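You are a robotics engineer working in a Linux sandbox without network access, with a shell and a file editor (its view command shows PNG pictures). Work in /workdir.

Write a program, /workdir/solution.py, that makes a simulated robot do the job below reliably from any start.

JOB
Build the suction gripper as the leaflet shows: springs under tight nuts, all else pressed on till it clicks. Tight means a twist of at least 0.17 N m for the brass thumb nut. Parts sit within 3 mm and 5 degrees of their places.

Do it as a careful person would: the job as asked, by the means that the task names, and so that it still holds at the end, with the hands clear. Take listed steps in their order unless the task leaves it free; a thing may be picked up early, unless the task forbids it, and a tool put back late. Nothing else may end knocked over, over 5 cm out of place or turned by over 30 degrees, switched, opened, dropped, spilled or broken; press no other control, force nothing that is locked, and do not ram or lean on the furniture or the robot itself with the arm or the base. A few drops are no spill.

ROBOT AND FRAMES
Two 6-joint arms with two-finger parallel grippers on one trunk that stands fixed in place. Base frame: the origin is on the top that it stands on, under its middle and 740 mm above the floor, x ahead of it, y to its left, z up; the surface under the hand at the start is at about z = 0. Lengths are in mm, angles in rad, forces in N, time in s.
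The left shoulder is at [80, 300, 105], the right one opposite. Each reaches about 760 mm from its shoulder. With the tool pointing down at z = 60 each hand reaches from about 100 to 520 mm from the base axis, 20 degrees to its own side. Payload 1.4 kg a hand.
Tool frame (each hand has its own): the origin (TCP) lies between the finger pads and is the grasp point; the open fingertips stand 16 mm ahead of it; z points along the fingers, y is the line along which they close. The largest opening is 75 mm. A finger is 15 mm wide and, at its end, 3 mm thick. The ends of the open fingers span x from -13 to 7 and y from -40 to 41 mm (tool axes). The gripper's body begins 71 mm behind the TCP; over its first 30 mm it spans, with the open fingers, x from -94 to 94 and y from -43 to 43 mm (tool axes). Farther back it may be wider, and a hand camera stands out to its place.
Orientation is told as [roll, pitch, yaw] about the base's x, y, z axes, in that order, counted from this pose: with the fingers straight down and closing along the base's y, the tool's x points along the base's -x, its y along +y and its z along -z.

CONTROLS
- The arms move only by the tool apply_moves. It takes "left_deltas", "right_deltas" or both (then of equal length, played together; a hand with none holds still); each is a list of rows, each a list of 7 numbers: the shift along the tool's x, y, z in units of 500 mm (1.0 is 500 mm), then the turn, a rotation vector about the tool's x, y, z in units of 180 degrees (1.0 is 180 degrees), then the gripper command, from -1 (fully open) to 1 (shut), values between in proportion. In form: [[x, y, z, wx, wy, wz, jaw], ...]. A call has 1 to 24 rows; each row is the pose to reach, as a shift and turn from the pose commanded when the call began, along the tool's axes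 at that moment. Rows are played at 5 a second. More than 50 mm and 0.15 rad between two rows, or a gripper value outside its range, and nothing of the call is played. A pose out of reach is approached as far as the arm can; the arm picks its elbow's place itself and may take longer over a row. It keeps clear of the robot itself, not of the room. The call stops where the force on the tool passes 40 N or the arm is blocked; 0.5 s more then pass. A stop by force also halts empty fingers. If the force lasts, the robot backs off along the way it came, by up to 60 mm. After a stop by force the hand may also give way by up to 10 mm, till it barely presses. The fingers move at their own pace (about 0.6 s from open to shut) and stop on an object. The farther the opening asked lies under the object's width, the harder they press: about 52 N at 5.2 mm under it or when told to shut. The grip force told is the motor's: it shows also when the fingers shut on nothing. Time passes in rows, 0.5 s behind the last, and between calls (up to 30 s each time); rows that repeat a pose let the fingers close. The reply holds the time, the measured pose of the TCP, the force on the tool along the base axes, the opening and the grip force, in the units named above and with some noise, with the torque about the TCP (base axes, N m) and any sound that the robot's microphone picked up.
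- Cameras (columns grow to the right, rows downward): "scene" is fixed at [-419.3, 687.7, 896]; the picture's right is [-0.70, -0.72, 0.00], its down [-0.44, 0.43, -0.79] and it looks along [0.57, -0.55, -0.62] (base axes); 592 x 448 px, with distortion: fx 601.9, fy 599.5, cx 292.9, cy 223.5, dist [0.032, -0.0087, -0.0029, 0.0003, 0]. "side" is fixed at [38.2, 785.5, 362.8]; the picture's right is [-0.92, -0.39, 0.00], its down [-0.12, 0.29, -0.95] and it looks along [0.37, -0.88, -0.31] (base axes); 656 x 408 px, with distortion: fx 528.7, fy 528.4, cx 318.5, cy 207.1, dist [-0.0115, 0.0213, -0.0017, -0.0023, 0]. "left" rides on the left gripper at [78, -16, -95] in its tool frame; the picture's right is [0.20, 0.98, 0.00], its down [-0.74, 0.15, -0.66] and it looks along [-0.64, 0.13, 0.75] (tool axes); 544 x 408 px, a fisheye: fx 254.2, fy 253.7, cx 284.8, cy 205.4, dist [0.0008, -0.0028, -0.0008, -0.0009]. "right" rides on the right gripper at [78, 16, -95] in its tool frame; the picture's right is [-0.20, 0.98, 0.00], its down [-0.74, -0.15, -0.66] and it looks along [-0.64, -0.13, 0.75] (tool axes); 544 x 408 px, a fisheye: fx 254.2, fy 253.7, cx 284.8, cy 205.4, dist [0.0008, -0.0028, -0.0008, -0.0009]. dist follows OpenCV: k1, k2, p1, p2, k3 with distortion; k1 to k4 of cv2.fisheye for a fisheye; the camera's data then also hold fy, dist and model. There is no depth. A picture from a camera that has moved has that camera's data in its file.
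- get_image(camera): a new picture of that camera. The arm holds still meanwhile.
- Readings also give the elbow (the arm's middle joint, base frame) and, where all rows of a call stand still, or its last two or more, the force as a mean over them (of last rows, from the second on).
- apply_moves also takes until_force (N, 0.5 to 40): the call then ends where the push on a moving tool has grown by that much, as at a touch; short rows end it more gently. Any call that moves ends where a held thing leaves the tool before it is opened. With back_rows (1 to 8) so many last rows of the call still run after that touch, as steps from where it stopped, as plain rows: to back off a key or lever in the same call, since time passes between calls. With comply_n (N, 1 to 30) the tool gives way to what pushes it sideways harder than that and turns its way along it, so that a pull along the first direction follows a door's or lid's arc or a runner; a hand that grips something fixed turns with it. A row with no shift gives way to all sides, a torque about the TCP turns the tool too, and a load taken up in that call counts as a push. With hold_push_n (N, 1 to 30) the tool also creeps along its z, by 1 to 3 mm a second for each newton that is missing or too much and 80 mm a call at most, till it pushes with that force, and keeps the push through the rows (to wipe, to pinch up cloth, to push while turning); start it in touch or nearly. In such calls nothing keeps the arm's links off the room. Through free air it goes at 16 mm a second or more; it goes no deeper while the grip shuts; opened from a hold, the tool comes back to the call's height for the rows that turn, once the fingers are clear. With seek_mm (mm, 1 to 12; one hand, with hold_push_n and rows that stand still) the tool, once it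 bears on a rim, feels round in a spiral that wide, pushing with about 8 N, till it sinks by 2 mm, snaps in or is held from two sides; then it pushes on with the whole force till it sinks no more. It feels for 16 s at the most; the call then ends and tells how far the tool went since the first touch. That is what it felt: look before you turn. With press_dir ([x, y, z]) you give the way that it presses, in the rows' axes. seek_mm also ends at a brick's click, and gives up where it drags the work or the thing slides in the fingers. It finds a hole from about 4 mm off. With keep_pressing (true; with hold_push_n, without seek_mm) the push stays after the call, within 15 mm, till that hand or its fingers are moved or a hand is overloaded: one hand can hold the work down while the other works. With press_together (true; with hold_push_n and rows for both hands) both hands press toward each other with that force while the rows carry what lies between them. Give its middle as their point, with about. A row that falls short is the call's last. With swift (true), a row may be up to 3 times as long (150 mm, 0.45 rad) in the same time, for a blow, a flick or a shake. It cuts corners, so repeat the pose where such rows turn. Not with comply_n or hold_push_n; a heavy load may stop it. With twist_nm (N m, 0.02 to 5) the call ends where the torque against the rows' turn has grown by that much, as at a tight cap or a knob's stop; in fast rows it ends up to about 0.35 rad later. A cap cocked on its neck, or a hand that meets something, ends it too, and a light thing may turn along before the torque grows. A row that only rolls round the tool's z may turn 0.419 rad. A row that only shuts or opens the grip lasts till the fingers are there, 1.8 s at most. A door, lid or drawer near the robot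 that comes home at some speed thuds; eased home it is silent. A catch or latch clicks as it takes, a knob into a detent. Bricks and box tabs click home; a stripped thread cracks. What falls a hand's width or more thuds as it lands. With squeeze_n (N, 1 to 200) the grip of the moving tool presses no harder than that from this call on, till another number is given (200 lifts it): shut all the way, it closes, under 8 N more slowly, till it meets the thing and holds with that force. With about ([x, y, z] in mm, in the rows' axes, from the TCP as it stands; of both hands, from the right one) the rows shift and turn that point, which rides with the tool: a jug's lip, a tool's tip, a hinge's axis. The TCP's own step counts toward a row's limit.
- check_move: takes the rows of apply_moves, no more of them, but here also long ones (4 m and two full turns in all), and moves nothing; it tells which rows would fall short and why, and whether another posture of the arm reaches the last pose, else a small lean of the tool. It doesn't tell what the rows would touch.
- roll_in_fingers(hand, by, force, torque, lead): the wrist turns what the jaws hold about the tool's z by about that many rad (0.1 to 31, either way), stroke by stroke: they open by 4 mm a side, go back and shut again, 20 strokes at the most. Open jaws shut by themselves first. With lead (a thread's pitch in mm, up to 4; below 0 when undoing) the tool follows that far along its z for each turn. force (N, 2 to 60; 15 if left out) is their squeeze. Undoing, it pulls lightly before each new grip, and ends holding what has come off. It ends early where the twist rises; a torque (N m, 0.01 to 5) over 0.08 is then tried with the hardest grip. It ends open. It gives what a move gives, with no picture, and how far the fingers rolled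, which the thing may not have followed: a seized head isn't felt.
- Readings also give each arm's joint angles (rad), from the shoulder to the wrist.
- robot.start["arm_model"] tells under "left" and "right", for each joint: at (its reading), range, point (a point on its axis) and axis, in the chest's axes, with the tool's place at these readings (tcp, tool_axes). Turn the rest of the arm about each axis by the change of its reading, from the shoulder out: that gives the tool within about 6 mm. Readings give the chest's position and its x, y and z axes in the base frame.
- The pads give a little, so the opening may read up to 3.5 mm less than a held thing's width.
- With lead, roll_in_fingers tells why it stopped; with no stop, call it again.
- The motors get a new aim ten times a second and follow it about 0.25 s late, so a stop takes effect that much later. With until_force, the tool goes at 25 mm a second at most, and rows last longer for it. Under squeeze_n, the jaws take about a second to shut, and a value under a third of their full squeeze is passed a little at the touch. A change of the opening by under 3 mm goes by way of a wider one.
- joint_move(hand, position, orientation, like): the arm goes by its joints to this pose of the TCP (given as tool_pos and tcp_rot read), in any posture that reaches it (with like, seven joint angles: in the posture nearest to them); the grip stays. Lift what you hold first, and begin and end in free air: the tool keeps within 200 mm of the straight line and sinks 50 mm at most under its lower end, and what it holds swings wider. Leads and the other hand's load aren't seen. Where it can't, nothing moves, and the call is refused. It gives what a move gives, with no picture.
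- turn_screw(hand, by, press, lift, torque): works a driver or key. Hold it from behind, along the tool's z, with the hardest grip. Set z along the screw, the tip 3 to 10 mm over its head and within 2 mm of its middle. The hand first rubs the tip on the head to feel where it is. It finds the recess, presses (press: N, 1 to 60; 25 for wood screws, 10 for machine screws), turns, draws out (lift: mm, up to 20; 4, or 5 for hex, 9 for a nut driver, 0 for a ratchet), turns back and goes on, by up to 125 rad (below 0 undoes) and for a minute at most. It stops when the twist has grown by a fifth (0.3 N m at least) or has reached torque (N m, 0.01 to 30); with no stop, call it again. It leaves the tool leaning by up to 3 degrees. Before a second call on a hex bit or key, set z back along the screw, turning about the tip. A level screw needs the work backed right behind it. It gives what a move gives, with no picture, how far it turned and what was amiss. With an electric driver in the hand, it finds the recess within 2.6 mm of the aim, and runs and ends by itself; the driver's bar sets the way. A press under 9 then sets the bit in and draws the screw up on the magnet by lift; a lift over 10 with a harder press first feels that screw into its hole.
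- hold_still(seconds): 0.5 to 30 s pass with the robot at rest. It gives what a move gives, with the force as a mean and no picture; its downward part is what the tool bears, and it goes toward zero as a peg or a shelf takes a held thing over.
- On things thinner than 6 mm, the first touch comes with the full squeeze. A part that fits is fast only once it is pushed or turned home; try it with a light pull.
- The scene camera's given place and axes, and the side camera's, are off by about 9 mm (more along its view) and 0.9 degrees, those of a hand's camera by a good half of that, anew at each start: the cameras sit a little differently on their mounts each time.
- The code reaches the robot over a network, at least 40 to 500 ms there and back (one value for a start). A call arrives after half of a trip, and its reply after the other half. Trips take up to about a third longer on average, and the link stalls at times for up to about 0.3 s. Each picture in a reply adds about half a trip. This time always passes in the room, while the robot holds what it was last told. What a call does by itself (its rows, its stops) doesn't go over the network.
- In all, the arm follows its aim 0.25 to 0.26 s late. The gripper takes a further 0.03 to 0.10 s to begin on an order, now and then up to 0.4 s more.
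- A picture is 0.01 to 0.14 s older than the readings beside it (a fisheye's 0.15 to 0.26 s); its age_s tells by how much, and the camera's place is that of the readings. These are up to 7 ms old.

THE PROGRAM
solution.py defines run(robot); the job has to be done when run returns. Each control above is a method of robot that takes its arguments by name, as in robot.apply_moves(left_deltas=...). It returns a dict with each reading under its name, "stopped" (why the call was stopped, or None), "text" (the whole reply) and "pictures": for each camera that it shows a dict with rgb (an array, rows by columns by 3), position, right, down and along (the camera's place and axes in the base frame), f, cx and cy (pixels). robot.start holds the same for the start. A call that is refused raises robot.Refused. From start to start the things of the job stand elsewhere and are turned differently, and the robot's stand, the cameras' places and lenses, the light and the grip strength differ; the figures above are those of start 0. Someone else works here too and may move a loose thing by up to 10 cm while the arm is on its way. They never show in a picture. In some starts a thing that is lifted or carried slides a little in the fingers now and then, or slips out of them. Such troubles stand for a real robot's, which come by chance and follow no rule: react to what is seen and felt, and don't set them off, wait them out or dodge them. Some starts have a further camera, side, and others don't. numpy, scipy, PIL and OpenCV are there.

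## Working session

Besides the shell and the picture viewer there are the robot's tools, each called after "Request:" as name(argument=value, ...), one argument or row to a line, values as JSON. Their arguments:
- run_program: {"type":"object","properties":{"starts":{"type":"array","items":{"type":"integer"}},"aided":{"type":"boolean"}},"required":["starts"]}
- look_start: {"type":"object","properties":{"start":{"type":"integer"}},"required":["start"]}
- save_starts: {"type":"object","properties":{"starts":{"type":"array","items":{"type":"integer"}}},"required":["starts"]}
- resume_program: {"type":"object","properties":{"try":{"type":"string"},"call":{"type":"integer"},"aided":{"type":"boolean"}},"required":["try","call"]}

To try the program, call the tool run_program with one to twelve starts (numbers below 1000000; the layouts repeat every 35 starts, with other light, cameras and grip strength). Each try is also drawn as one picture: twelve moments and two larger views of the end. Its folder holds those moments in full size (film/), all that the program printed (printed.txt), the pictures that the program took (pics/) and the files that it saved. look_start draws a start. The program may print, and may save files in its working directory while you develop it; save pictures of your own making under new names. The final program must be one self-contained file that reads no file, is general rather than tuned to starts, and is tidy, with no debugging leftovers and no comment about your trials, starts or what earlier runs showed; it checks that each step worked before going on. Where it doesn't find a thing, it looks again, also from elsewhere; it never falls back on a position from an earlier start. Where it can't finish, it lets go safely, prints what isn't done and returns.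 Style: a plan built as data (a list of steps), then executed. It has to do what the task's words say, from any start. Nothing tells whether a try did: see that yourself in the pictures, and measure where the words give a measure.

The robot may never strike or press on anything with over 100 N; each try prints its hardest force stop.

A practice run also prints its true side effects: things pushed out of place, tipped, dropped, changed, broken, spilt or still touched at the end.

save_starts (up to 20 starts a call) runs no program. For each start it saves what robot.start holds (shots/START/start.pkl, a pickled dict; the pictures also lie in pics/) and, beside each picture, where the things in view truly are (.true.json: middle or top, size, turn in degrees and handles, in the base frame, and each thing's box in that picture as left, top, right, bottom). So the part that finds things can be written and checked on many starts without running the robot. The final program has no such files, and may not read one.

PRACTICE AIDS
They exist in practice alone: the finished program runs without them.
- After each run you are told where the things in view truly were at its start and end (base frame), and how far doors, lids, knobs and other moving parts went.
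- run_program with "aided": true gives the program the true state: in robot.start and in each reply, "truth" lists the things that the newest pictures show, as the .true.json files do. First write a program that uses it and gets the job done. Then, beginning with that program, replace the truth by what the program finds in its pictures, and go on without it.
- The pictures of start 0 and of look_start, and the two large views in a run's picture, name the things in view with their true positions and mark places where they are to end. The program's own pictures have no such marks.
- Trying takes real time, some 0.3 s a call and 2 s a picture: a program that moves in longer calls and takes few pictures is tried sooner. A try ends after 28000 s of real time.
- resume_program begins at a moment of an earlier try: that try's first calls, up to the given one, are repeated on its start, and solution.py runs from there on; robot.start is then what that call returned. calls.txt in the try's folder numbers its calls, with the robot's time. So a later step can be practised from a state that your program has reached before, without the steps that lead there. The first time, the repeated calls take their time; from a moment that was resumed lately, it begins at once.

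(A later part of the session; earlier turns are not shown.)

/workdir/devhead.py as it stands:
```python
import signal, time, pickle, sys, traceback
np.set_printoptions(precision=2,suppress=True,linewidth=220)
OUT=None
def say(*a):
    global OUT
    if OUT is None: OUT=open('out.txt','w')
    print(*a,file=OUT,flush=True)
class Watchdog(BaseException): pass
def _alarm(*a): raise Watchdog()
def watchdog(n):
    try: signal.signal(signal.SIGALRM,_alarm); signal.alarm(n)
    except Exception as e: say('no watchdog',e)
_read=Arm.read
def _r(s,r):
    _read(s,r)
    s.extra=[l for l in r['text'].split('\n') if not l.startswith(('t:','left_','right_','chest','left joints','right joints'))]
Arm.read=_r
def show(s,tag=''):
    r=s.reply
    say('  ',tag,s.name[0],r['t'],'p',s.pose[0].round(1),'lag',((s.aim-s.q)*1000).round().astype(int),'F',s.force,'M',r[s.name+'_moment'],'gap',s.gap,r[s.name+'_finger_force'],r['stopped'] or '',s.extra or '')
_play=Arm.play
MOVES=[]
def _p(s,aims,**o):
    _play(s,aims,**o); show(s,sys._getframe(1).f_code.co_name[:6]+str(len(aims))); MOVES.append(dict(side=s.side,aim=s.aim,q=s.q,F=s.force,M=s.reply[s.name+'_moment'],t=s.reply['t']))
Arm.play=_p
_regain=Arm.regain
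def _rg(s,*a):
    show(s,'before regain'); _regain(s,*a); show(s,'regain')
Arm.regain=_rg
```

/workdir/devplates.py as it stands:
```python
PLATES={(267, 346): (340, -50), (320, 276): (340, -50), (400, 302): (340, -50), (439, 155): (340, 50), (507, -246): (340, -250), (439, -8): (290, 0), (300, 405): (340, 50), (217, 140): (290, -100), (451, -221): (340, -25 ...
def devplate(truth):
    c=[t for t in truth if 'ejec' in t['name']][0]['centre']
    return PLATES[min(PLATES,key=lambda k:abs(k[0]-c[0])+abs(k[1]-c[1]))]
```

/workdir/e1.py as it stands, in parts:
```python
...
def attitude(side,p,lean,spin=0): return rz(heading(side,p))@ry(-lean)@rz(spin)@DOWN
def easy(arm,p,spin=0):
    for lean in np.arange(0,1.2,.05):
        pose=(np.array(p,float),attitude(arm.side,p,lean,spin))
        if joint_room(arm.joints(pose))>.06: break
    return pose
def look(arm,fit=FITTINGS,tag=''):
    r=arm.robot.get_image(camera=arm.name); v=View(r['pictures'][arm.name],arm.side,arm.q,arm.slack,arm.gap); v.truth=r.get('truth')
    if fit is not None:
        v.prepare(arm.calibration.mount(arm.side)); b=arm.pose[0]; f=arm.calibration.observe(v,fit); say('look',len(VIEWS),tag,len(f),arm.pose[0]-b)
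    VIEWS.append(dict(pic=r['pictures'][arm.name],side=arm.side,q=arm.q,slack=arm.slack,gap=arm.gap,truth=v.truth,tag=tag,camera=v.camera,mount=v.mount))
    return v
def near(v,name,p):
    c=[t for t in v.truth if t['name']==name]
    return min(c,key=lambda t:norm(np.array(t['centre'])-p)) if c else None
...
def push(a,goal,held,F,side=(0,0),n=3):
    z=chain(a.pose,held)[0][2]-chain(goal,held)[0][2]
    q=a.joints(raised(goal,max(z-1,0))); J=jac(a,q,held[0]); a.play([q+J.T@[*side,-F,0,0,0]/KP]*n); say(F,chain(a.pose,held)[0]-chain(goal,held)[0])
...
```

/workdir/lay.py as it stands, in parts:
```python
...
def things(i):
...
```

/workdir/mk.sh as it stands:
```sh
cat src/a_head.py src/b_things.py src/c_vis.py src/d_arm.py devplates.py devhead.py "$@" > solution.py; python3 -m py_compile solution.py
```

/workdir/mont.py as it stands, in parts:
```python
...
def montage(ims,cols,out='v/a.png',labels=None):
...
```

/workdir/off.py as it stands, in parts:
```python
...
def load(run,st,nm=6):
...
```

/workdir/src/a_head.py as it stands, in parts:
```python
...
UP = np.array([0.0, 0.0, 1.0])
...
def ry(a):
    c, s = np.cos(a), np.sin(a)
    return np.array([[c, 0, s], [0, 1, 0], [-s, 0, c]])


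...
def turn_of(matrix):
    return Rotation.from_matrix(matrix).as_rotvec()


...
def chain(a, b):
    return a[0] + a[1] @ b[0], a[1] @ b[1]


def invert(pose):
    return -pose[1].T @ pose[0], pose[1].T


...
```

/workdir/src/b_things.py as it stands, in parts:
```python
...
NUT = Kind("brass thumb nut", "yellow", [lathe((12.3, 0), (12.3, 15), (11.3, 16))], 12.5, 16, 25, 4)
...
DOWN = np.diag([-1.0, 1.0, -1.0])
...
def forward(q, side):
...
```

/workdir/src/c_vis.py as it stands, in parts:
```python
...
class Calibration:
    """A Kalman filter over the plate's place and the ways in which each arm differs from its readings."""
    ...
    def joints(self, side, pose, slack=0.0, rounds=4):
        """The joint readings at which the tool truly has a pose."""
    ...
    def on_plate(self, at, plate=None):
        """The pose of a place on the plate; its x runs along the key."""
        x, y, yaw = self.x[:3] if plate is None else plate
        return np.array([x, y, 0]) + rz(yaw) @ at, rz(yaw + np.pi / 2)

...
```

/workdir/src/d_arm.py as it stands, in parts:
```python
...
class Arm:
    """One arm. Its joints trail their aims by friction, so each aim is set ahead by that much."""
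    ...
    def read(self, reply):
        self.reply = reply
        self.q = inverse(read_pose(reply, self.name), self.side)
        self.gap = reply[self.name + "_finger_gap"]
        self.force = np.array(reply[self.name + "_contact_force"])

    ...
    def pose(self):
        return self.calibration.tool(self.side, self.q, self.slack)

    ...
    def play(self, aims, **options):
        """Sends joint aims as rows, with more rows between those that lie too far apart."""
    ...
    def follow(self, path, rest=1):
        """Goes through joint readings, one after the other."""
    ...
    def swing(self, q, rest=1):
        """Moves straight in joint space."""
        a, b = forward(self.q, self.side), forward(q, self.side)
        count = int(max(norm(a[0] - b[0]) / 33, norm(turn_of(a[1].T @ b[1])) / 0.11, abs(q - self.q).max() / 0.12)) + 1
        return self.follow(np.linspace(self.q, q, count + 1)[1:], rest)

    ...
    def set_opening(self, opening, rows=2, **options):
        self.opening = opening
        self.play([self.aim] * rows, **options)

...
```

View /workdir/v/a.png

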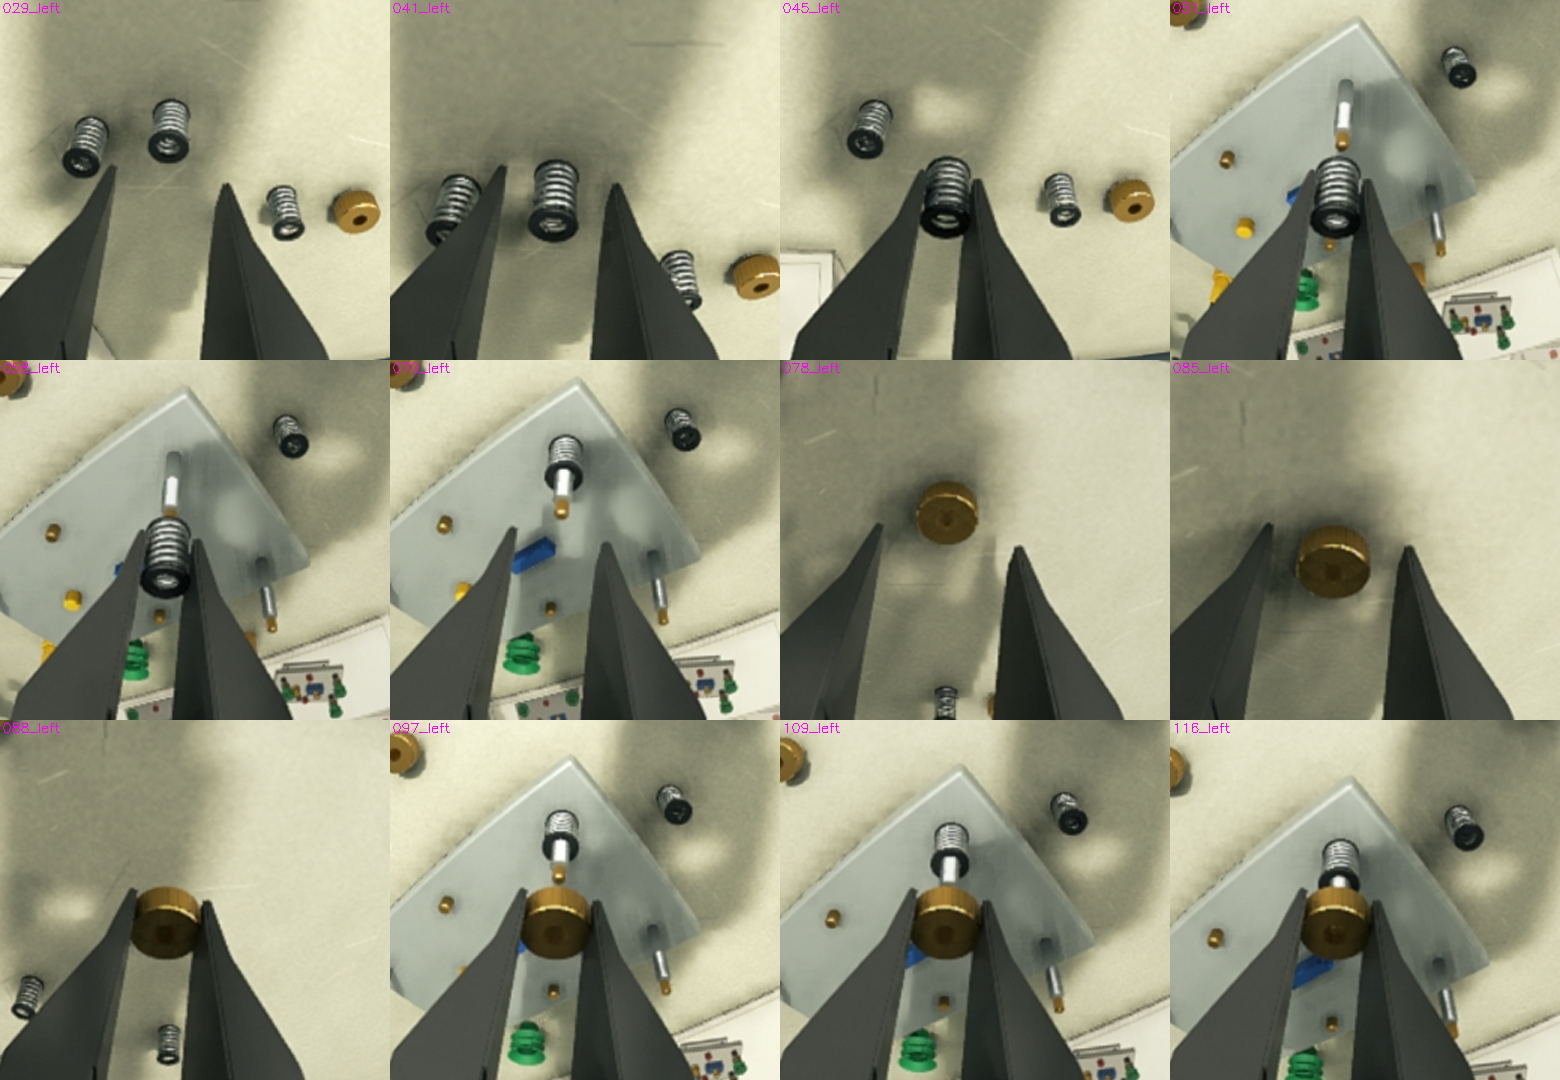

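```bash
cd /workdir; cat > e3m.py <<'E'
def main(robot):
    cal=Calibration({1:None,-1:None}); a=Arm(robot,1,cal)
    a.swing(a.joints(easy(a,(330,100,130))))
    base=a.q.copy(); a.play([base]*2)
    sc=np.array([.4,1,1,1,1,1])/1000
    def go(k,n=2):
        a.play([base+k*sc]*n); say('S',k,((a.q-base)/sc).round(1),((a.aim-a.q)/sc).round(1))
    for k in list(range(12,50,3))+list(range(12,-40,-3)): go(k)
    for k in (40,-40,40,-40,42,-40,44,-40,46,-40,46): go(k)
    go(46,3);go(46,3)
    for c in (0,3,6,-3,0):
        a.play([base+(c+k)*sc for k in (60,-52,46,-40,35,-30,26,-22,18,-14,0)]); say('D',c,((a.q-base)/sc).round(1))
E
sh mk.sh e1.py e3m.py
```

```text
(no output)
```

Request:
run_program(
  starts=[0],
  aided=true,
)

```text
start 0: the program ran to its end; ended at 80 s after 51 calls; force stops 0; side effects: none; picture: runs/010_start0/film.png
truly, at the start (base frame, mm): spring middle [467.0, 189.0, 13.0], turned 146.0 degrees; spring middle [338.0, 86.0, 13.0], turned 8.0 degrees; spring middle [472.0, 150.0, 13.0], turned 6.0 degrees; spring middle [524.0, 244.0, 13.0], turned 174.0 degrees; vacuum ejector middle [267.0, 346.0, 16.0], turned -85.0 degrees; silencer middle [526.0, -48.0, 13.0], turned 155.0 degrees; box probe middle [413.0, -222.0, 26.0], turned 116.0 degrees; blanking cap middle [213.0, -235.0, 9.0], turned -144.0 degrees; blanking cap middle [486.0, -305.0, 9.0], turned -180.0 degrees; brass thumb nut middle [364.0, 246.0, 8.0], turned -115.0 degrees; suction cup middle [468.0, -153.0, 19.0], turned -72.0 degrees; brass thumb nut middle [205.0, -21.0, 8.0], turned 35.0 degrees; suction cup middle [383.0, -380.0, 19.0], turned 17.0 degrees; brass thumb nut middle [294.0, 170.0, 8.0], turned -174.0 degrees; suction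 cup middle [387.0, -509.0, 19.0], turned -13.0 degrees; brass thumb nut middle [529.0, 287.0, 8.0], turned 157.0 degrees
truly, at the end (base frame, mm): spring middle [467.0, 189.0, 13.0], turned 146.0 degrees; spring middle [338.0, 86.0, 13.0], turned 8.0 degrees; spring middle [472.0, 150.0, 13.0], turned 6.0 degrees; spring middle [524.0, 244.0, 13.0], turned 174.0 degrees; vacuum ejector middle [267.0, 346.0, 16.0], turned -85.0 degrees; silencer middle [526.0, -48.0, 13.0], turned 155.0 degrees; box probe middle [413.0, -222.0, 26.0], turned 116.0 degrees; blanking cap middle [213.0, -235.0, 9.0], turned -144.0 degrees; blanking cap middle [486.0, -305.0, 9.0], turned -180.0 degrees; brass thumb nut middle [364.0, 246.0, 8.0], turned -115.0 degrees; suction cup middle [468.0, -153.0, 19.0], turned -72.0 degrees; brass thumb nut middle [205.0, -21.0, 8.0], turned 35.0 degrees; suction cup middle [383.0, -380.0, 19.0], turned 17.0 degrees; brass thumb nut middle [294.0, 170.0, 8.0], turned -174.0 degrees; suction cup middle [387.0, -509.0, 19.0], turned -13.0 degrees; brass thumb nut middle [529.0, 287.0, 8.0], turned 157.0 degrees
```

```bash
cd /workdir; grep -E '^(S|D|Tr)' runs/010_start0/out.txt
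```

```text
S 12 [ 8.   1.7 -0.2  0.4  0.   1.2] [ 4.  10.3 12.2 11.6 12.  10.8]
S 15 [8.3 1.8 0.4 0.9 0.  1.3] [ 6.7 13.2 14.6 14.1 15.  13.7]
S 18 [8.4 2.1 1.4 1.5 0.  1.4] [ 9.6 15.9 16.6 16.5 18.  16.6]
S 21 [11.1  1.9  7.7  2.4  9.1 14.4] [ 9.9 19.1 13.3 18.6 11.9  6.6]
S 24 [12.5  2.4 11.8  2.8  9.1 15. ] [11.5 21.6 12.2 21.2 14.9  9. ]
S 27 [11.9  2.4 18.2  3.3  9.  16.7] [15.1 24.6  8.8 23.7 18.  10.3]
S 30 [12.3  9.4 20.   8.7 16.7 21.9] [17.7 20.6 10.  21.3 13.3  8.1]
S 33 [10.7 10.2 23.7  8.3 16.7 21.3] [22.3 22.8  9.3 24.7 16.3 11.7]
S 36 [13.1 11.8 29.3 11.  16.5 22.2] [22.9 24.2  6.7 25.  19.5 13.8]
S 39 [17.2 18.9 29.2 18.2 24.9 28.8] [21.8 20.1  9.8 20.8 14.1 10.2]
S 42 [20.5 22.8 29.6 22.9 24.7 29.2] [21.5 19.2 12.4 19.1 17.3 12.8]
S 45 [29.2 25.7 31.6 25.3 31.5 30.6] [15.8 19.3 13.4 19.7 13.5 14.4]
S 48 [30.1 26.4 35.4 28.  32.7 38. ] [17.9 21.6 12.6 20.  15.3 10. ]
S 12 [15.5 25.2 29.  23.1 25.1 23.2] [ -3.5 -13.2 -17.  -11.1 -13.1 -11.2]
S 9 [15.4 25.2 24.8 21.2 25.2 23.1] [ -6.4 -16.2 -15.8 -12.2 -16.2 -14.1]
S 6 [14.5 26.2 16.  23.  25.3 22.8] [ -8.5 -20.2 -10.  -17.  -19.3 -16.8]
S 3 [14.3 23.9 18.1 21.1 18.5 18.7] [-11.3 -20.9 -15.1 -18.1 -15.5 -15.7]
S 0 [12.7 25.1  9.7 21.3 17.7 15.1] [-12.7 -25.1  -9.7 -21.3 -17.7 -15.1]
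S -3 [12.  24.9  9.1 20.  16.8 14.8] [-15.  -27.9 -12.1 -23.  -19.8 -17.8]
S -6 [11.4 23.6  9.2 16.2  9.   9.6] [-17.4 -29.6 -15.2 -22.2 -15.  -15.6]
S -9 [ 6.2 23.5  7.9 12.6  5.3  0.5] [-15.2 -32.5 -16.9 -21.6 -14.3  -9.5]
S -12 [ 1.5 22.   3.5  9.5  2.2  0.6] [-13.5 -34.  -15.5 -21.5 -14.2 -12.6]
S -15 [-0.4 21.1  1.5  7.5 -1.7 -4.1] [-14.6 -36.1 -16.5 -22.5 -13.3 -10.9]
S -18 [-1.7  9.5 -2.6  2.3 -7.  -8.7] [-16.3 -27.5 -15.4 -20.3 -11.   -9.3]
S -21 [ -5.7  10.3 -15.3   2.2  -7.2  -9.3] [-15.3 -31.3  -5.7 -23.2 -13.8 -11.7]
S -24 [ -6.6  10.2 -16.3   1.4 -10.3 -13.6] [-17.4 -34.2  -7.7 -25.4 -13.7 -10.4]
S -27 [-11.7   8.1 -18.2  -3.5 -14.6 -16.7] [-15.3 -35.1  -8.8 -23.5 -12.4 -10.3]
S -30 [-12.9   4.2 -22.2  -7.4 -19.  -21.1] [-17.1 -34.2  -7.8 -22.6 -11.   -8.9]
S -33 [-14.8   5.8 -25.9  -7.2 -18.1 -21.9] [-18.2 -38.8  -7.1 -25.8 -14.9 -11.1]
S -36 [-14.3  -2.8 -25.3 -13.1 -20.7 -24.7] [-21.7 -33.2 -10.7 -22.9 -15.3 -11.3]
S -39 [-18.1  -3.8 -33.  -14.2 -23.1 -27.2] [-20.9 -35.2  -6.  -24.8 -15.9 -11.8]
S 40 [17.2 21.4 25.7 23.1 24.  25.8] [22.8 18.6 14.3 16.9 16.  14.2]
S -40 [-27.1 -19.1 -20.6 -20.5 -21.3 -24.8] [-12.9 -20.9 -19.4 -19.5 -18.7 -15.2]
S 40 [14.2 28.6 26.2 18.5 23.9 26.6] [25.8 11.4 13.8 21.5 16.1 13.4]
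S -40 [-22.5  -7.3 -38.2  -9.7 -19.3 -26.9] [-17.5 -32.7  -1.8 -30.3 -20.7 -13.1]
S 42 [21.3 28.8 22.  24.5 23.8 27.5] [20.7 13.2 20.  17.5 18.2 14.5]
S -40 [-25.8 -13.8 -27.  -16.3 -23.1 -24.3] [-14.2 -26.2 -13.  -23.7 -16.9 -15.7]
S 44 [28.5 31.2 25.4 25.9 26.3 33.3] [15.5 12.8 18.6 18.1 17.7 10.7]
S -40 [-21.7 -11.8 -22.6 -18.7 -21.1 -25.6] [-18.3 -28.2 -17.4 -21.3 -18.9 -14.4]
S 46 [27.4 30.1 35.5 19.  29.3 32.9] [18.6 15.9 10.5 27.  16.7 13.1]
S -40 [-21.5  -1.1 -47.9  -6.1 -23.3 -27.5] [-18.5 -38.9   7.9 -33.9 -16.7 -12.5]
S 46 [24.5 34.6 21.8 33.1 28.3 30.7] [21.5 11.4 24.2 12.9 17.7 15.3]
S 46 [24.9 35.4 21.5 34.7 29.2 31.9] [21.1 10.6 24.5 11.3 16.8 14.1]
S 46 [25.7 34.7 23.  33.9 29.1 32.2] [20.3 11.3 23.  12.1 16.9 13.8]
D 0 [-3.2 10.9  0.2  2.9  0.1  0.7]
D 3 [ 1.3 12.4  2.4  8.2  2.1  3.5]
D 6 [ 3.8 10.3 10.4  5.3  5.1  8.5]
D -3 [ -5.2   1.7 -17.8  -0.8  -3.2  -4.1]
D 0 [-2.4  4.6  0.1  2.3 -1.9  2. ]
```

```bash
cd /workdir; python3 - <<'E'
import pickle,numpy as np
st=pickle.load(open('runs/009_start0/state.pkl','rb'))
open('e4s.py','w').write('STATE=pickle.loads(%r)\n'%pickle.dumps(st))
E
cat > e4m.py <<'E'
def main(robot):
    x,P,last,mounts,held,goal,aim=STATE
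    cal=Calibration(mounts); cal.x,cal.P,cal.last=x,P,last
    robot.start=robot.hold_still(seconds=.5); a=Arm(robot,1,cal); a.aim=aim; a.opening=0
    seat=cal.on_plate((-45,85,0))[0]
    push(a,goal,held,8); push(a,goal,held,8)
    a.play([a.q]*2); a.set_opening(44,3)
    lean=.2
    def at(spin,z):
        R=attitude(1,seat,0,spin)@DOWN@ry(-lean)@DOWN
        return a.calibration.joints(1,(seat+UP*z-R[:,2]*10,R))
    def raw(items,**o):
        back=invert(forward(a.aim,1)); rows=[]; last=a.q; lag=a.aim-a.q
        for q,op in items:
            mv=abs(q-last)>.0015; lag=np.where(mv,np.where(q>last,a.LAG[1],a.LAG[-1]),lag); last=np.where(mv,q,last); aim=last+lag
            m=chain(back,forward(aim,1)); rows.append([*(m[0]/500).tolist(),*(turn_of(m[1])/np.pi).tolist(),1-2*op/75])
        t=time.time(); a.read(robot.apply_moves(left_deltas=rows,**o)); a.aim=aim; a.opening=op; show(a,'raw%d %.1f'%(len(rows),time.time()-t)); say(a.pose[0]+a.pose[1][:,2]*10-seat)
    z=83.5+9
    a.swing(at(0,z)); a.follow([at(s,z) for s in np.linspace(0,1.4,12)])
    for k in range(19):
        raw([(at(1.4,z),0)]*4+[(at(s,z),0) for s in np.linspace(1.4,-1.4,9)[1:]],swift=True,squeeze_n=15)
        v=look(a,[],tag='stroke'); say(near(v,NUT.name,a.pose[0]))
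        z=max(z-2.8/6.28*1.25,74+9)
        raw([(at(-1.4,z),44)]*2+[(at(s,z),44) for s in np.linspace(-1.4,1.4,9)[1:]],swift=True)
    v=look(a,[],tag='stroke'); say(near(v,NUT.name,a.pose[0]))
    a.follow([at(s,z) for s in np.linspace(1.4,0.6,8)])
    a.set_opening(0,5,squeeze_n=200)
    for s in np.arange(.6,.2,-.03):
        raw([(at(s,z),0)]*2)
    v=look(a,[],tag='stroke'); say(near(v,NUT.name,a.pose[0]))
E
sh mk.sh e1.py e4s.py e4m.py
```

```text
(no output)
```

Request:
resume_program(
  try="009_start0",
  call=96,
  aided=true,
)

```text
start 0: the program ran to its end; ended at 284 s after 82 calls; force stops 0; side effects: sg nut0 is still touched; picture: runs/011_start0/film.png
truly, at the start (base frame, mm): spring middle [467.0, 189.0, 13.0], turned 146.0 degrees; spring middle [338.0, 86.0, 13.0], turned 8.0 degrees; spring middle [472.0, 150.0, 13.0], turned 6.0 degrees; spring middle [524.0, 244.0, 13.0], turned 174.0 degrees; vacuum ejector middle [267.0, 346.0, 16.0], turned -85.0 degrees; silencer middle [526.0, -48.0, 13.0], turned 155.0 degrees; box probe middle [413.0, -222.0, 26.0], turned 116.0 degrees; blanking cap middle [213.0, -235.0, 9.0], turned -144.0 degrees; blanking cap middle [486.0, -305.0, 9.0], turned -180.0 degrees; brass thumb nut middle [364.0, 246.0, 8.0], turned -115.0 degrees; suction cup middle [468.0, -153.0, 19.0], turned -72.0 degrees; brass thumb nut middle [205.0, -21.0, 8.0], turned 35.0 degrees; suction cup middle [383.0, -380.0, 19.0], turned 17.0 degrees; brass thumb nut middle [294.0, 170.0, 8.0], turned -174.0 degrees; suction cup middle [387.0, -509.0, 19.0], turned -13.0 degrees; brass thumb nut middle [529.0, 287.0, 8.0], turned 157.0 degrees
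truly, at the end (base frame, mm): spring middle [295.0, 35.0, 63.0], turned 110.0 degrees; spring middle [338.0, 86.0, 13.0], turned 8.0 degrees; spring middle [472.0, 150.0, 13.0], turned 6.0 degrees; spring middle [524.0, 244.0, 13.0], turned 174.0 degrees; vacuum ejector middle [267.0, 346.0, 16.0], turned -85.0 degrees; silencer middle [526.0, -48.0, 13.0], turned 155.0 degrees; box probe middle [413.0, -222.0, 26.0], turned 116.0 degrees; blanking cap middle [213.0, -235.0, 9.0], turned -144.0 degrees; blanking cap middle [486.0, -305.0, 9.0], turned -180.0 degrees; brass thumb nut middle [295.0, 35.0, 84.0], turned -179.0 degrees; suction cup middle [468.0, -153.0, 19.0], turned -72.0 degrees; brass thumb nut middle [205.0, -21.0, 8.0], turned 35.0 degrees; suction cup middle [383.0, -380.0, 19.0], turned 17.0 degrees; brass thumb nut middle [294.0, 170.0, 8.0], turned -174.0 degrees; suction cup middle [387.0, -509.0, 19.0], turned -13.0 degrees; brass thumb nut middle [529.0, 287.0, 8.0], turned 157.0 degrees
```

```bash
cd /workdir; cat runs/011*/out.txt | grep -v '^look' | sed "s/'name': 'brass thumb nut', //; s/'size': [^]]*], //" | cut -c1-250
```

```text
   push3 l 121.0 p [294.   37.3 103.2] lag [ -1  28   8 -28  -5  -1] F [-0.2  0.3  5.7] M [-0.06, -0.01, 0.02] gap 23.3 52.0  
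8 [-0.33  1.65 33.54]
   push3 l 122.3 p [293.7  37.  102.9] lag [ -1  26  33 -51  -5  -2] F [ 0.8 -0.6 10. ] M [-0.04, 0.0, 0.0] gap 23.3 51.6  
8 [-0.64  1.35 33.34]
   main2 l 123.3 p [294.2  37.4 103.4] lag [ 1  1  1 -2  0  1] F [ 1.9 -0.4  2.2] M [-0.02, 0.02, -0.02] gap 23.3 52.3  
   set_op3 l 124.8 p [294.1  37.3 103.4] lag [ 1  2  0 -2  0  1] F [ 0.4 -1.3  1.1] M [-0.02, 0.01, -0.01] gap 44.2 0.1  
   follow4 l 126.4 p [291.7  38.2  98.5] lag [ -4 -29  12 -22 -11  14] F [ 1.1 -1.9 -0.1] M [0.07, -0.01, -0.01] gap 44.2 0.0  
   follow13 l 129.9 p [292.7  31.4 103.7] lag [ -7  18 -16  19  17  18] F [-2.   1.6 -1. ] M [-0.06, 0.04, 0.0] gap 44.2 0.0  
   raw12 2.3 l 133.1 p [298.1  37.7  99. ] lag [  8  14 -29  34 -20 -53] F [-1.6  1.  -0.6] M [0.03, -0.06, 0.04] gap 23.8 13.9  
[ 1.97  1.1  89.15]
{'centre': [295.0, 35.0, 91.0], 'yaw': 67.0, 'tilt': 0, 'foot_top_z': [83.0, 99.0]}
   raw10 1.4 l 136.1 p [292.8  31.3 103.3] lag [ -8  21 -19  34  20  86] F [-1.3  1.2 -1.4] M [0.0, 0.04, 0.0] gap 43.9 0.0  
[-0.36 -2.87 93.48]
   raw12 3.3 l 141.0 p [298.2  37.4 102.3] lag [  7  16 -17  29 -24 -90] F [-0.1  1.3  0.1] M [0.06, 0.08, 0.03] gap 24.3 14.3  
[ 2.16  0.83 92.44]
{'centre': [295.0, 35.0, 90.0], 'yaw': -91.0, 'tilt': 0, 'foot_top_z': [82.0, 98.0]}
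   raw10 1.1 l 143.9 p [292.6  31.  102.3] lag [ -9  18 -17  33  21  85] F [-1.7  1.6 -0.9] M [-0.04, 0.02, -0.01] gap 44.4 0.0  
[-0.58 -3.16 92.46]
   raw12 1.7 l 147.2 p [298.2  38.3  98. ] lag [  8  13 -27  31 -23 -53] F [-1.   0.8  0.1] M [0.08, -0.02, 0.06] gap 24.1 13.1  
[ 2.07  1.73 88.14]
{'centre': [295.0, 35.0, 90.0], 'yaw': 126.0, 'tilt': 0, 'foot_top_z': [82.0, 98.0]}
   raw10 1.2 l 150.1 p [293.   31.2 102.1] lag [ -7  15 -12  28  23  84] F [-1.8  1.7 -0.7] M [-0.04, -0.02, -0.01] gap 43.8 0.1  
[-0.29 -2.95 92.26]
   raw12 2.1 l 153.2 p [297.6  36.9  98.4] lag [  8  13 -23  35 -17 -86] F [-1.9  2.5 -0.4] M [-0.02, -0.07, 0.03] gap 24.1 14.7  
[ 1.44  0.3  88.64]
{'centre': [295.0, 35.0, 89.0], 'yaw': -17.0, 'tilt': 0, 'foot_top_z': [81.0, 97.0]}
   raw10 1.5 l 156.2 p [292.4  31.5 101.1] lag [ -8  20 -20  33  21  84] F [-2.   1.8 -0.5] M [-0.05, -0.02, -0.03] gap 44.4 0.0  
[-0.85 -2.66 91.27]
   raw12 3.1 l 161.1 p [298.   38.  100.4] lag [  7  20 -23  33 -26 -91] F [-1.2  1.7  0.5] M [0.07, 0.03, 0.0] gap 23.9 14.1  
[ 2.    1.43 90.54]
{'centre': [295.0, 35.0, 89.0], 'yaw': -176.0, 'tilt': 0, 'foot_top_z': [81.0, 97.0]}
   raw10 1.5 l 164.1 p [291.5  31.6 100.8] lag [-10  23 -22  33  21  82] F [-1.4  2.2 -0.3] M [-0.04, -0.02, -0.02] gap 43.9 0.1  
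[-1.75 -2.56 90.96]
   raw12 2.9 l 168.6 p [298.7  38.4 100.5] lag [  9  22 -22  33 -26 -89] F [-0.8  1.6  0.3] M [0.07, 0.08, 0.03] gap 24.5 14.3  
[ 2.71  1.81 90.65]
{'centre': [295.0, 35.0, 88.0], 'yaw': 26.0, 'tilt': 0, 'foot_top_z': [80.0, 96.0]}
   raw10 1.4 l 171.5 p [292.4  32.5 100.1] lag [ -6  25 -26  37  22  86] F [-1.1  1.3 -0.6] M [-0.08, -0.02, -0.01] gap 44.4 0.0  
[-0.82 -1.68 90.28]
   raw12 3.0 l 176.2 p [297.8  37.2  99.4] lag [  7  18 -20  32 -22 -93] F [-0.8  1.   0. ] M [0.03, 0.06, 0.02] gap 24.1 13.6  
[ 1.77  0.59 89.64]
{'centre': [295.0, 35.0, 88.0], 'yaw': -134.0, 'tilt': 0, 'foot_top_z': [80.0, 96.0]}
   raw10 1.2 l 179.2 p [292.   31.1 100.1] lag [-10  20 -17  30  21  83] F [-1.3  1.5 -0.7] M [-0.03, -0.02, 0.0] gap 44.1 0.2  
[-1.25 -3.07 90.26]
   raw12 1.4 l 182.3 p [298.1  37.9  95.5] lag [  8  12 -24  35 -24 -89] F [-0.9  1.8 -0.9] M [0.03, -0.08, 0.0] gap 24.4 14.7  
[ 2.    1.35 85.72]
{'centre': [295.0, 35.0, 87.0], 'yaw': 87.0, 'tilt': 0, 'foot_top_z': [79.0, 95.0]}
   raw10 1.1 l 185.3 p [292.9  31.1  99.9] lag [ -8  20 -16  27  19  53] F [-1.9  1.8 -1.8] M [-0.06, 0.02, 0.0] gap 44.4 0.2  
[-0.31 -3.02 90.09]
   raw12 1.6 l 188.4 p [297.8  37.3  94.2] lag [  4  11 -26  38 -28 -90] F [-1.2  1.5 -0.7] M [0.04, -0.07, 0.04] gap 23.8 14.5  
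[ 1.72  0.76 84.39]
{'centre': [295.0, 35.0, 87.0], 'yaw': -50.0, 'tilt': 0, 'foot_top_z': [79.0, 95.0]}
   raw10 1.3 l 191.4 p [293.   31.6  98.7] lag [ -8  19 -17  32  19  84] F [-2.   0.1 -1.3] M [-0.08, 0.0, 0.0] gap 43.8 0.0  
[-0.2  -2.56 88.87]
   raw12 1.6 l 194.5 p [298.1  37.3  95.9] lag [  7  17 -26  38 -24 -91] F [-0.4  0.1 -1.1] M [0.05, -0.01, -0.01] gap 23.4 14.2  
[ 2.02  0.7  86.13]
{'centre': [295.0, 35.0, 86.0], 'yaw': 161.0, 'tilt': 0, 'foot_top_z': [78.0, 94.0]}
   raw10 1.9 l 197.7 p [292.4  31.7  98.5] lag [ -7  24 -23  36  22  84] F [-1.   1.4 -0.4] M [-0.04, 0.01, 0.0] gap 43.8 0.1  
[-0.8  -2.51 88.68]
   raw12 4.5 l 202.2 p [298.4  38.1  98.2] lag [  9  24 -23  34 -25 -90] F [-0.1  2.2  0.6] M [-0.03, -0.04, 0.0] gap 24.2 14.5  
[ 2.43  1.48 88.35]
{'centre': [295.0, 35.0, 86.0], 'yaw': 3.0, 'tilt': 0, 'foot_top_z': [78.0, 94.0]}
   raw10 1.2 l 205.1 p [292.3  31.1  98.3] lag [ -9  23 -19  34  22  84] F [-1.3  2.   0.1] M [-0.07, -0.01, 0.0] gap 44.1 0.0  
[-0.9  -3.11 88.48]
   raw12 3.4 l 209.8 p [298.6  38.3  97.4] lag [  8  19 -18  29 -29 -92] F [-0.2  1.4 -0.1] M [0.1, 0.03, 0.01] gap 24.1 14.0  
[ 2.63  1.74 87.53]
{'centre': [295.0, 35.0, 85.0], 'yaw': -157.0, 'tilt': 0, 'foot_top_z': [77.0, 93.0]}
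   raw10 1.2 l 212.8 p [292.5  32.1  97.1] lag [ -7  20 -18  30  21  85] F [-1.6  1.1 -0.6] M [-0.08, -0.02, -0.02] gap 44.3 0.0  
[-0.7  -2.06 87.26]
   raw12 2.3 l 215.9 p [297.4  37.1  92.5] lag [  5  14 -29  40 -23 -91] F [-1.4  1.6 -0.6] M [0.04, 0.02, 0.01] gap 24.5 14.6  
[ 1.33  0.51 82.72]
{'centre': [295.0, 35.0, 85.0], 'yaw': 58.0, 'tilt': 0, 'foot_top_z': [77.0, 93.0]}
   raw10 1.7 l 218.8 p [291.9  30.5  95.5] lag [-10  18 -19  34  23  82] F [-1.2  1.5 -0.5] M [-0.02, 0.0, -0.01] gap 44.5 0.0  
[-1.3  -3.69 85.65]
   raw12 4.3 l 223.3 p [298.7  38.4  95. ] lag [  9  19 -24  34 -26 -89] F [-0.9  1.6  0.5] M [0.08, 0.1, 0.08] gap 24.4 13.9  
[ 2.65  1.81 85.14]
{'centre': [295.0, 35.0, 84.0], 'yaw': -102.0, 'tilt': 0, 'foot_top_z': [76.0, 92.0]}
   raw10 1.3 l 226.5 p [291.7  30.5  94.7] lag [-13  19 -22  37  19  83] F [-1.1  1.5  0.1] M [-0.02, -0.01, 0.0] gap 44.4 0.0  
[-1.46 -3.69 84.86]
   raw12 3.7 l 231.7 p [296.9  36.1  95.2] lag [  6  15 -15  17 -13 -33] F [-1.1  1.4  0.1] M [0.0, -0.02, 0.18] gap 24.3 11.9  
[ 0.7  -0.54 85.45]
{'centre': [295.0, 35.0, 84.0], 'yaw': -166.0, 'tilt': 0, 'foot_top_z': [76.0, 92.0]}
   raw10 1.3 l 234.7 p [293.3  31.4  95.9] lag [ -7  22 -18  35  21  88] F [-1.8  1.4 -0.4] M [-0.05, -0.02, -0.03] gap 44.2 0.2  
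[ 0.16 -2.81 86.09]
   raw12 1.9 l 237.7 p [297.6  37.1  92.2] lag [  8  22 -33  46 -20 -98] F [-0.8  0.6 -0.2] M [0.01, -0.02, 0.17] gap 24.3 12.9  
[ 1.56  0.41 82.45]
{'centre': [295.0, 35.0, 84.0], 'yaw': -167.0, 'tilt': 0, 'foot_top_z': [76.0, 92.0]}
   raw10 1.2 l 240.9 p [291.6  32.   93.9] lag [ -9  25 -29  39  22  82] F [-1.2  1.3 -0.8] M [-0.05, -0.03, 0.0] gap 44.4 0.0  
[-1.64 -2.2  84.07]
   raw12 2.4 l 245.4 p [296.4  35.4  93.3] lag [   3   18  -22   38  -20 -102] F [-1.7  1.2 -1. ] M [0.04, 0.0, 0.21] gap 24.2 14.0  
[ 0.35 -1.3  83.52]
{'centre': [295.0, 35.0, 84.0], 'yaw': -169.0, 'tilt': 0, 'foot_top_z': [76.0, 92.0]}
   raw10 1.1 l 248.3 p [292.2  31.4  93.7] lag [-10  23 -24  37  20  83] F [-1.4  2.  -0.2] M [-0.05, -0.02, 0.0] gap 43.8 0.1  
[-1.02 -2.8  83.87]
   raw12 2.3 l 252.8 p [296.7  36.   93.4] lag [   5   24  -27   41  -17 -101] F [-0.2  1.3  0.3] M [0.01, -0.01, 0.13] gap 23.8 13.1  
[ 0.61 -0.73 83.65]
{'centre': [295.0, 35.0, 84.0], 'yaw': -170.0, 'tilt': 0, 'foot_top_z': [76.0, 92.0]}
   raw10 1.1 l 255.8 p [291.1  32.   93.5] lag [-10  23 -25  33  20  79] F [-1.9  2.4 -1.4] M [-0.03, -0.01, -0.02] gap 43.9 0.1  
[-2.15 -2.17 83.65]
   raw12 2.5 l 260.5 p [297.1  36.   93.4] lag [  7  26 -30  44 -14 -94] F [-1.1  0.2 -0.2] M [0.04, 0.06, 0.08] gap 24.1 13.8  
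[ 1.02 -0.76 83.57]
{'centre': [295.0, 35.0, 84.0], 'yaw': -172.0, 'tilt': 0, 'foot_top_z': [76.0, 92.0]}
   raw10 1.2 l 263.4 p [292.1  32.1  93.4] lag [ -7  26 -30  42  23  88] F [-2.   1.6 -1.1] M [-0.08, 0.02, 0.01] gap 44.2 0.0  
[-1.12 -2.13 83.58]
{'centre': [295.0, 35.0, 84.0], 'yaw': -172.0, 'tilt': 0, 'foot_top_z': [76.0, 92.0]}
   follow9 l 266.4 p [292.1  38.6  88.5] lag [  8 -32  14 -26 -15 -21] F [ 1.  -1.7  0.3] M [0.05, -0.04, 0.02] gap 44.2 0.0  
   set_op5 l 268.3 p [291.5  35.8  88.5] lag [  5 -29  10 -14  -7 -17] F [ 3.  -2.1  0.4] M [0.1, 0.09, 0.13] gap 23.6 52.3  
   raw2 0.7 l 269.4 p [292.   35.2  88.7] lag [ -3 -29 -30  24  22 -15] F [-0.6 -0.3 -8.1] M [0.02, 0.06, 0.13] gap 23.6 51.8  
[-1.16 -0.25 78.85]
   raw2 0.7 l 270.4 p [292.2  35.2  88.8] lag [  6 -30 -28  20  23 -42] F [ 1.1 -0.1 -9.9] M [-0.15, 0.14, 0.26] gap 23.6 51.9  
[-1.   -0.32 78.95]
   raw2 0.8 l 271.5 p [292.   35.5  88.8] lag [  6 -29 -28  21 -15 -62] F [ -0.4  -0.3 -10.5] M [-0.02, -0.01, 0.46] gap 23.6 52.9  
[-1.18 -0.05 79.01]
   raw2 0.9 l 272.6 p [291.6  35.8  88.7] lag [  5 -29 -29 -19 -16 -70] F [-1.7 -0.7 -9.6] M [0.2, -0.06, 0.51] gap 23.6 52.1  
[-1.58  0.23 78.9 ]
   raw2 0.9 l 273.7 p [291.6  35.9  88.7] lag [  5 -30 -27 -18 -16 -72] F [-0.9 -1.  -8.9] M [0.18, -0.08, 0.55] gap 23.6 51.6  
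[-1.64  0.3  78.9 ]
   raw2 1.2 l 274.8 p [292.2  36.   88.9] lag [  6 -32 -24 -23 -16 -72] F [-1.3 -1.1 -8.8] M [0.15, -0.03, 0.55] gap 23.6 52.0  
[-1.1   0.36 79.1 ]
   raw2 1.4 l 275.9 p [292.3  35.9  88.9] lag [  8 -31 -26 -20 -16 -73] F [-0.8 -1.4 -8.4] M [0.22, -0.05, 0.52] gap 23.6 51.5  
[-0.94  0.21 79.1 ]
   raw2 1.2 l 276.9 p [292.5  36.   88.9] lag [  8 -31 -25 -18 -17 -71] F [-0.9 -1.1 -8. ] M [0.2, -0.02, 0.52] gap 23.7 52.0  
[-0.8   0.27 79.1 ]
   raw2 1.1 l 278.0 p [292.7  36.   88.8] lag [  9 -31 -26 -13 -15 -65] F [ 0.3 -1.3 -7.9] M [0.18, 0.03, 0.45] gap 23.7 51.8  
[-0.57  0.21 79.01]
   raw2 1.1 l 279.1 p [293.   36.1  88.8] lag [  9 -32 -24 -12 -16 -66] F [-1.4 -0.8 -8.3] M [0.19, 0.0, 0.49] gap 23.7 51.6  
[-0.32  0.18 79.  ]
   raw2 1.0 l 280.2 p [293.2  36.   88.7] lag [  9 -32 -24  -9 -15 -61] F [ 0.4 -2.3 -7.4] M [0.14, -0.01, 0.47] gap 23.7 51.8  
[-0.12  0.06 78.91]
   raw2 1.0 l 281.3 p [293.8  35.7  88.8] lag [ 10 -32 -24  21 -17 -67] F [ 1.6 -3.  -6.9] M [0.09, 0.02, 0.48] gap 23.7 52.6  
[ 0.43 -0.31 79.02]
   raw2 0.9 l 282.3 p [293.8  35.8  88.8] lag [ 10 -31 -25  23 -15 -64] F [ 1.4 -1.7 -6.6] M [0.06, 0.02, 0.51] gap 23.7 51.4  
[ 0.35 -0.25 79.02]
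   raw2 0.9 l 283.4 p [293.6  35.9  88.9] lag [ 11 -32 -24  20 -14 -67] F [ 0.9 -2.4 -7. ] M [0.01, 0.09, 0.44] gap 23.7 52.3  
[ 0.18 -0.18 79.12]
{'centre': [295.0, 35.0, 84.0], 'yaw': -179.0, 'tilt': 0, 'foot_top_z': [76.0, 92.0]}
```

```bash
cd /workdir; cat > t12.py <<'E'
from off import *
ims=[];L=[]
for st in (0,3,4,5,7,11,13,17,19,21,23,31):
    s=pickle.load(open(f'shots/{st}/start.pkl','rb')); p=s['pictures']['scene']; P=devplates.devplate(lay.things(st))
    R=np.array([p['right'],p['down'],p['along']]); im=p['rgb'][...,::-1].copy()
    def pr(x):
        c=R@(np.array(x,float)-p['position']); return (int(p['f']*c[0]/c[2]+p['cx']),int(p['fy']*c[1]/c[2]+p['cy']))
    q=[pr((P[0]+260+.35*z,P[1]+y,z)) for y,z in((-200,0),(200,0),(200,260),(-200,260))]
    cv2.polylines(im,[np.array(q)],True,(255,0,255))
    q=[pr((x,y,0)) for x,y in((0,-700),(0,700),(650,700),(650,-700))]
    cv2.polylines(im,[np.array(q)],True,(255,255,0))
    ims.append(cv2.resize(im,None,fx=.75,fy=.75,interpolation=cv2.INTER_AREA)); L.append(st)
montage(ims,4,labels=L)
A=[]
for st in range(35):
    P=devplates.devplate(lay.things(st))
    for t in lay.things(st):
        x,y,_=t['centre']; sg=np.sign(y) or 1
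        A.append([x-P[0],y-P[1],np.hypot(x,y),np.hypot(x-60,y-300*sg),sg*np.degrees(np.arctan2(y-300*sg,x-60)),max(abs(x-P[0])-68,abs(y-P[1])-108)-min(t['size'][:2])/2,st])
A=np.array(A); m=abs(A[:,1])<230
print(np.sort(A[m,0])[-8:],np.sort(A[:,2])[:8],np.sort(A[:,5])[:12]); print(A[np.argsort(A[:,3])[:8]][:,3:]); print(A[np.argsort(A[:,4])[[0,1,2,3,-8,-7,-6,-5,-4,-3,-2,-1]]][:,3:]); print(A[np.argsort(A[:,3])[-8:]][:,3:])
E
timeout 100 python3 t12.py
```

```text
[206. 207. 207. 209. 216. 223. 229. 244.] [122.8  133.76 138.84 140.39 143.4  146.54 153.18 161.72] [-1.   1.   1.5  2.   3.   4.5  5.   5.   6.5  7.   7.   7. ]
[[106.4  -53.02  89.    13.  ]
 [110.45 -58.32 180.    31.  ]
 [128.1   12.63 157.5   26.  ]
 [132.77  22.12 184.     3.  ]
 [136.94  -6.71 217.     2.  ]
 [137.31 -55.38 170.    17.  ]
 [138.45  54.7  187.     7.  ]
 [141.69  -5.67 165.5   14.  ]]
[[192.76 -82.25 127.    15.  ]
 [170.04 -79.15 112.     7.  ]
 [242.4  -79.06 108.     7.  ]
 [243.99 -76.25 136.    19.  ]
 [541.78  50.99 354.     4.  ]
 [171.23  54.27  94.     8.  ]
 [148.45  54.6  295.    22.  ]
 [138.45  54.7  187.     7.  ]
 [288.98  58.73 271.    10.  ]
 [390.43  63.04 278.     4.  ]
 [206.32  65.67 212.    23.  ]
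 [240.55  66.74 145.     4.  ]]
[[546.5  -26.52 129.    19.  ]
 [547.43 -30.64 105.    21.  ]
 [551.09 -11.51 183.    19.  ]
 [554.71 -19.15 168.     1.  ]
 [555.48 -28.96 130.    26.  ]
 [561.44  45.   327.     8.  ]
 [571.11 -26.97 153.    27.  ]
 [573.93 -29.2  144.     8.  ]]
```

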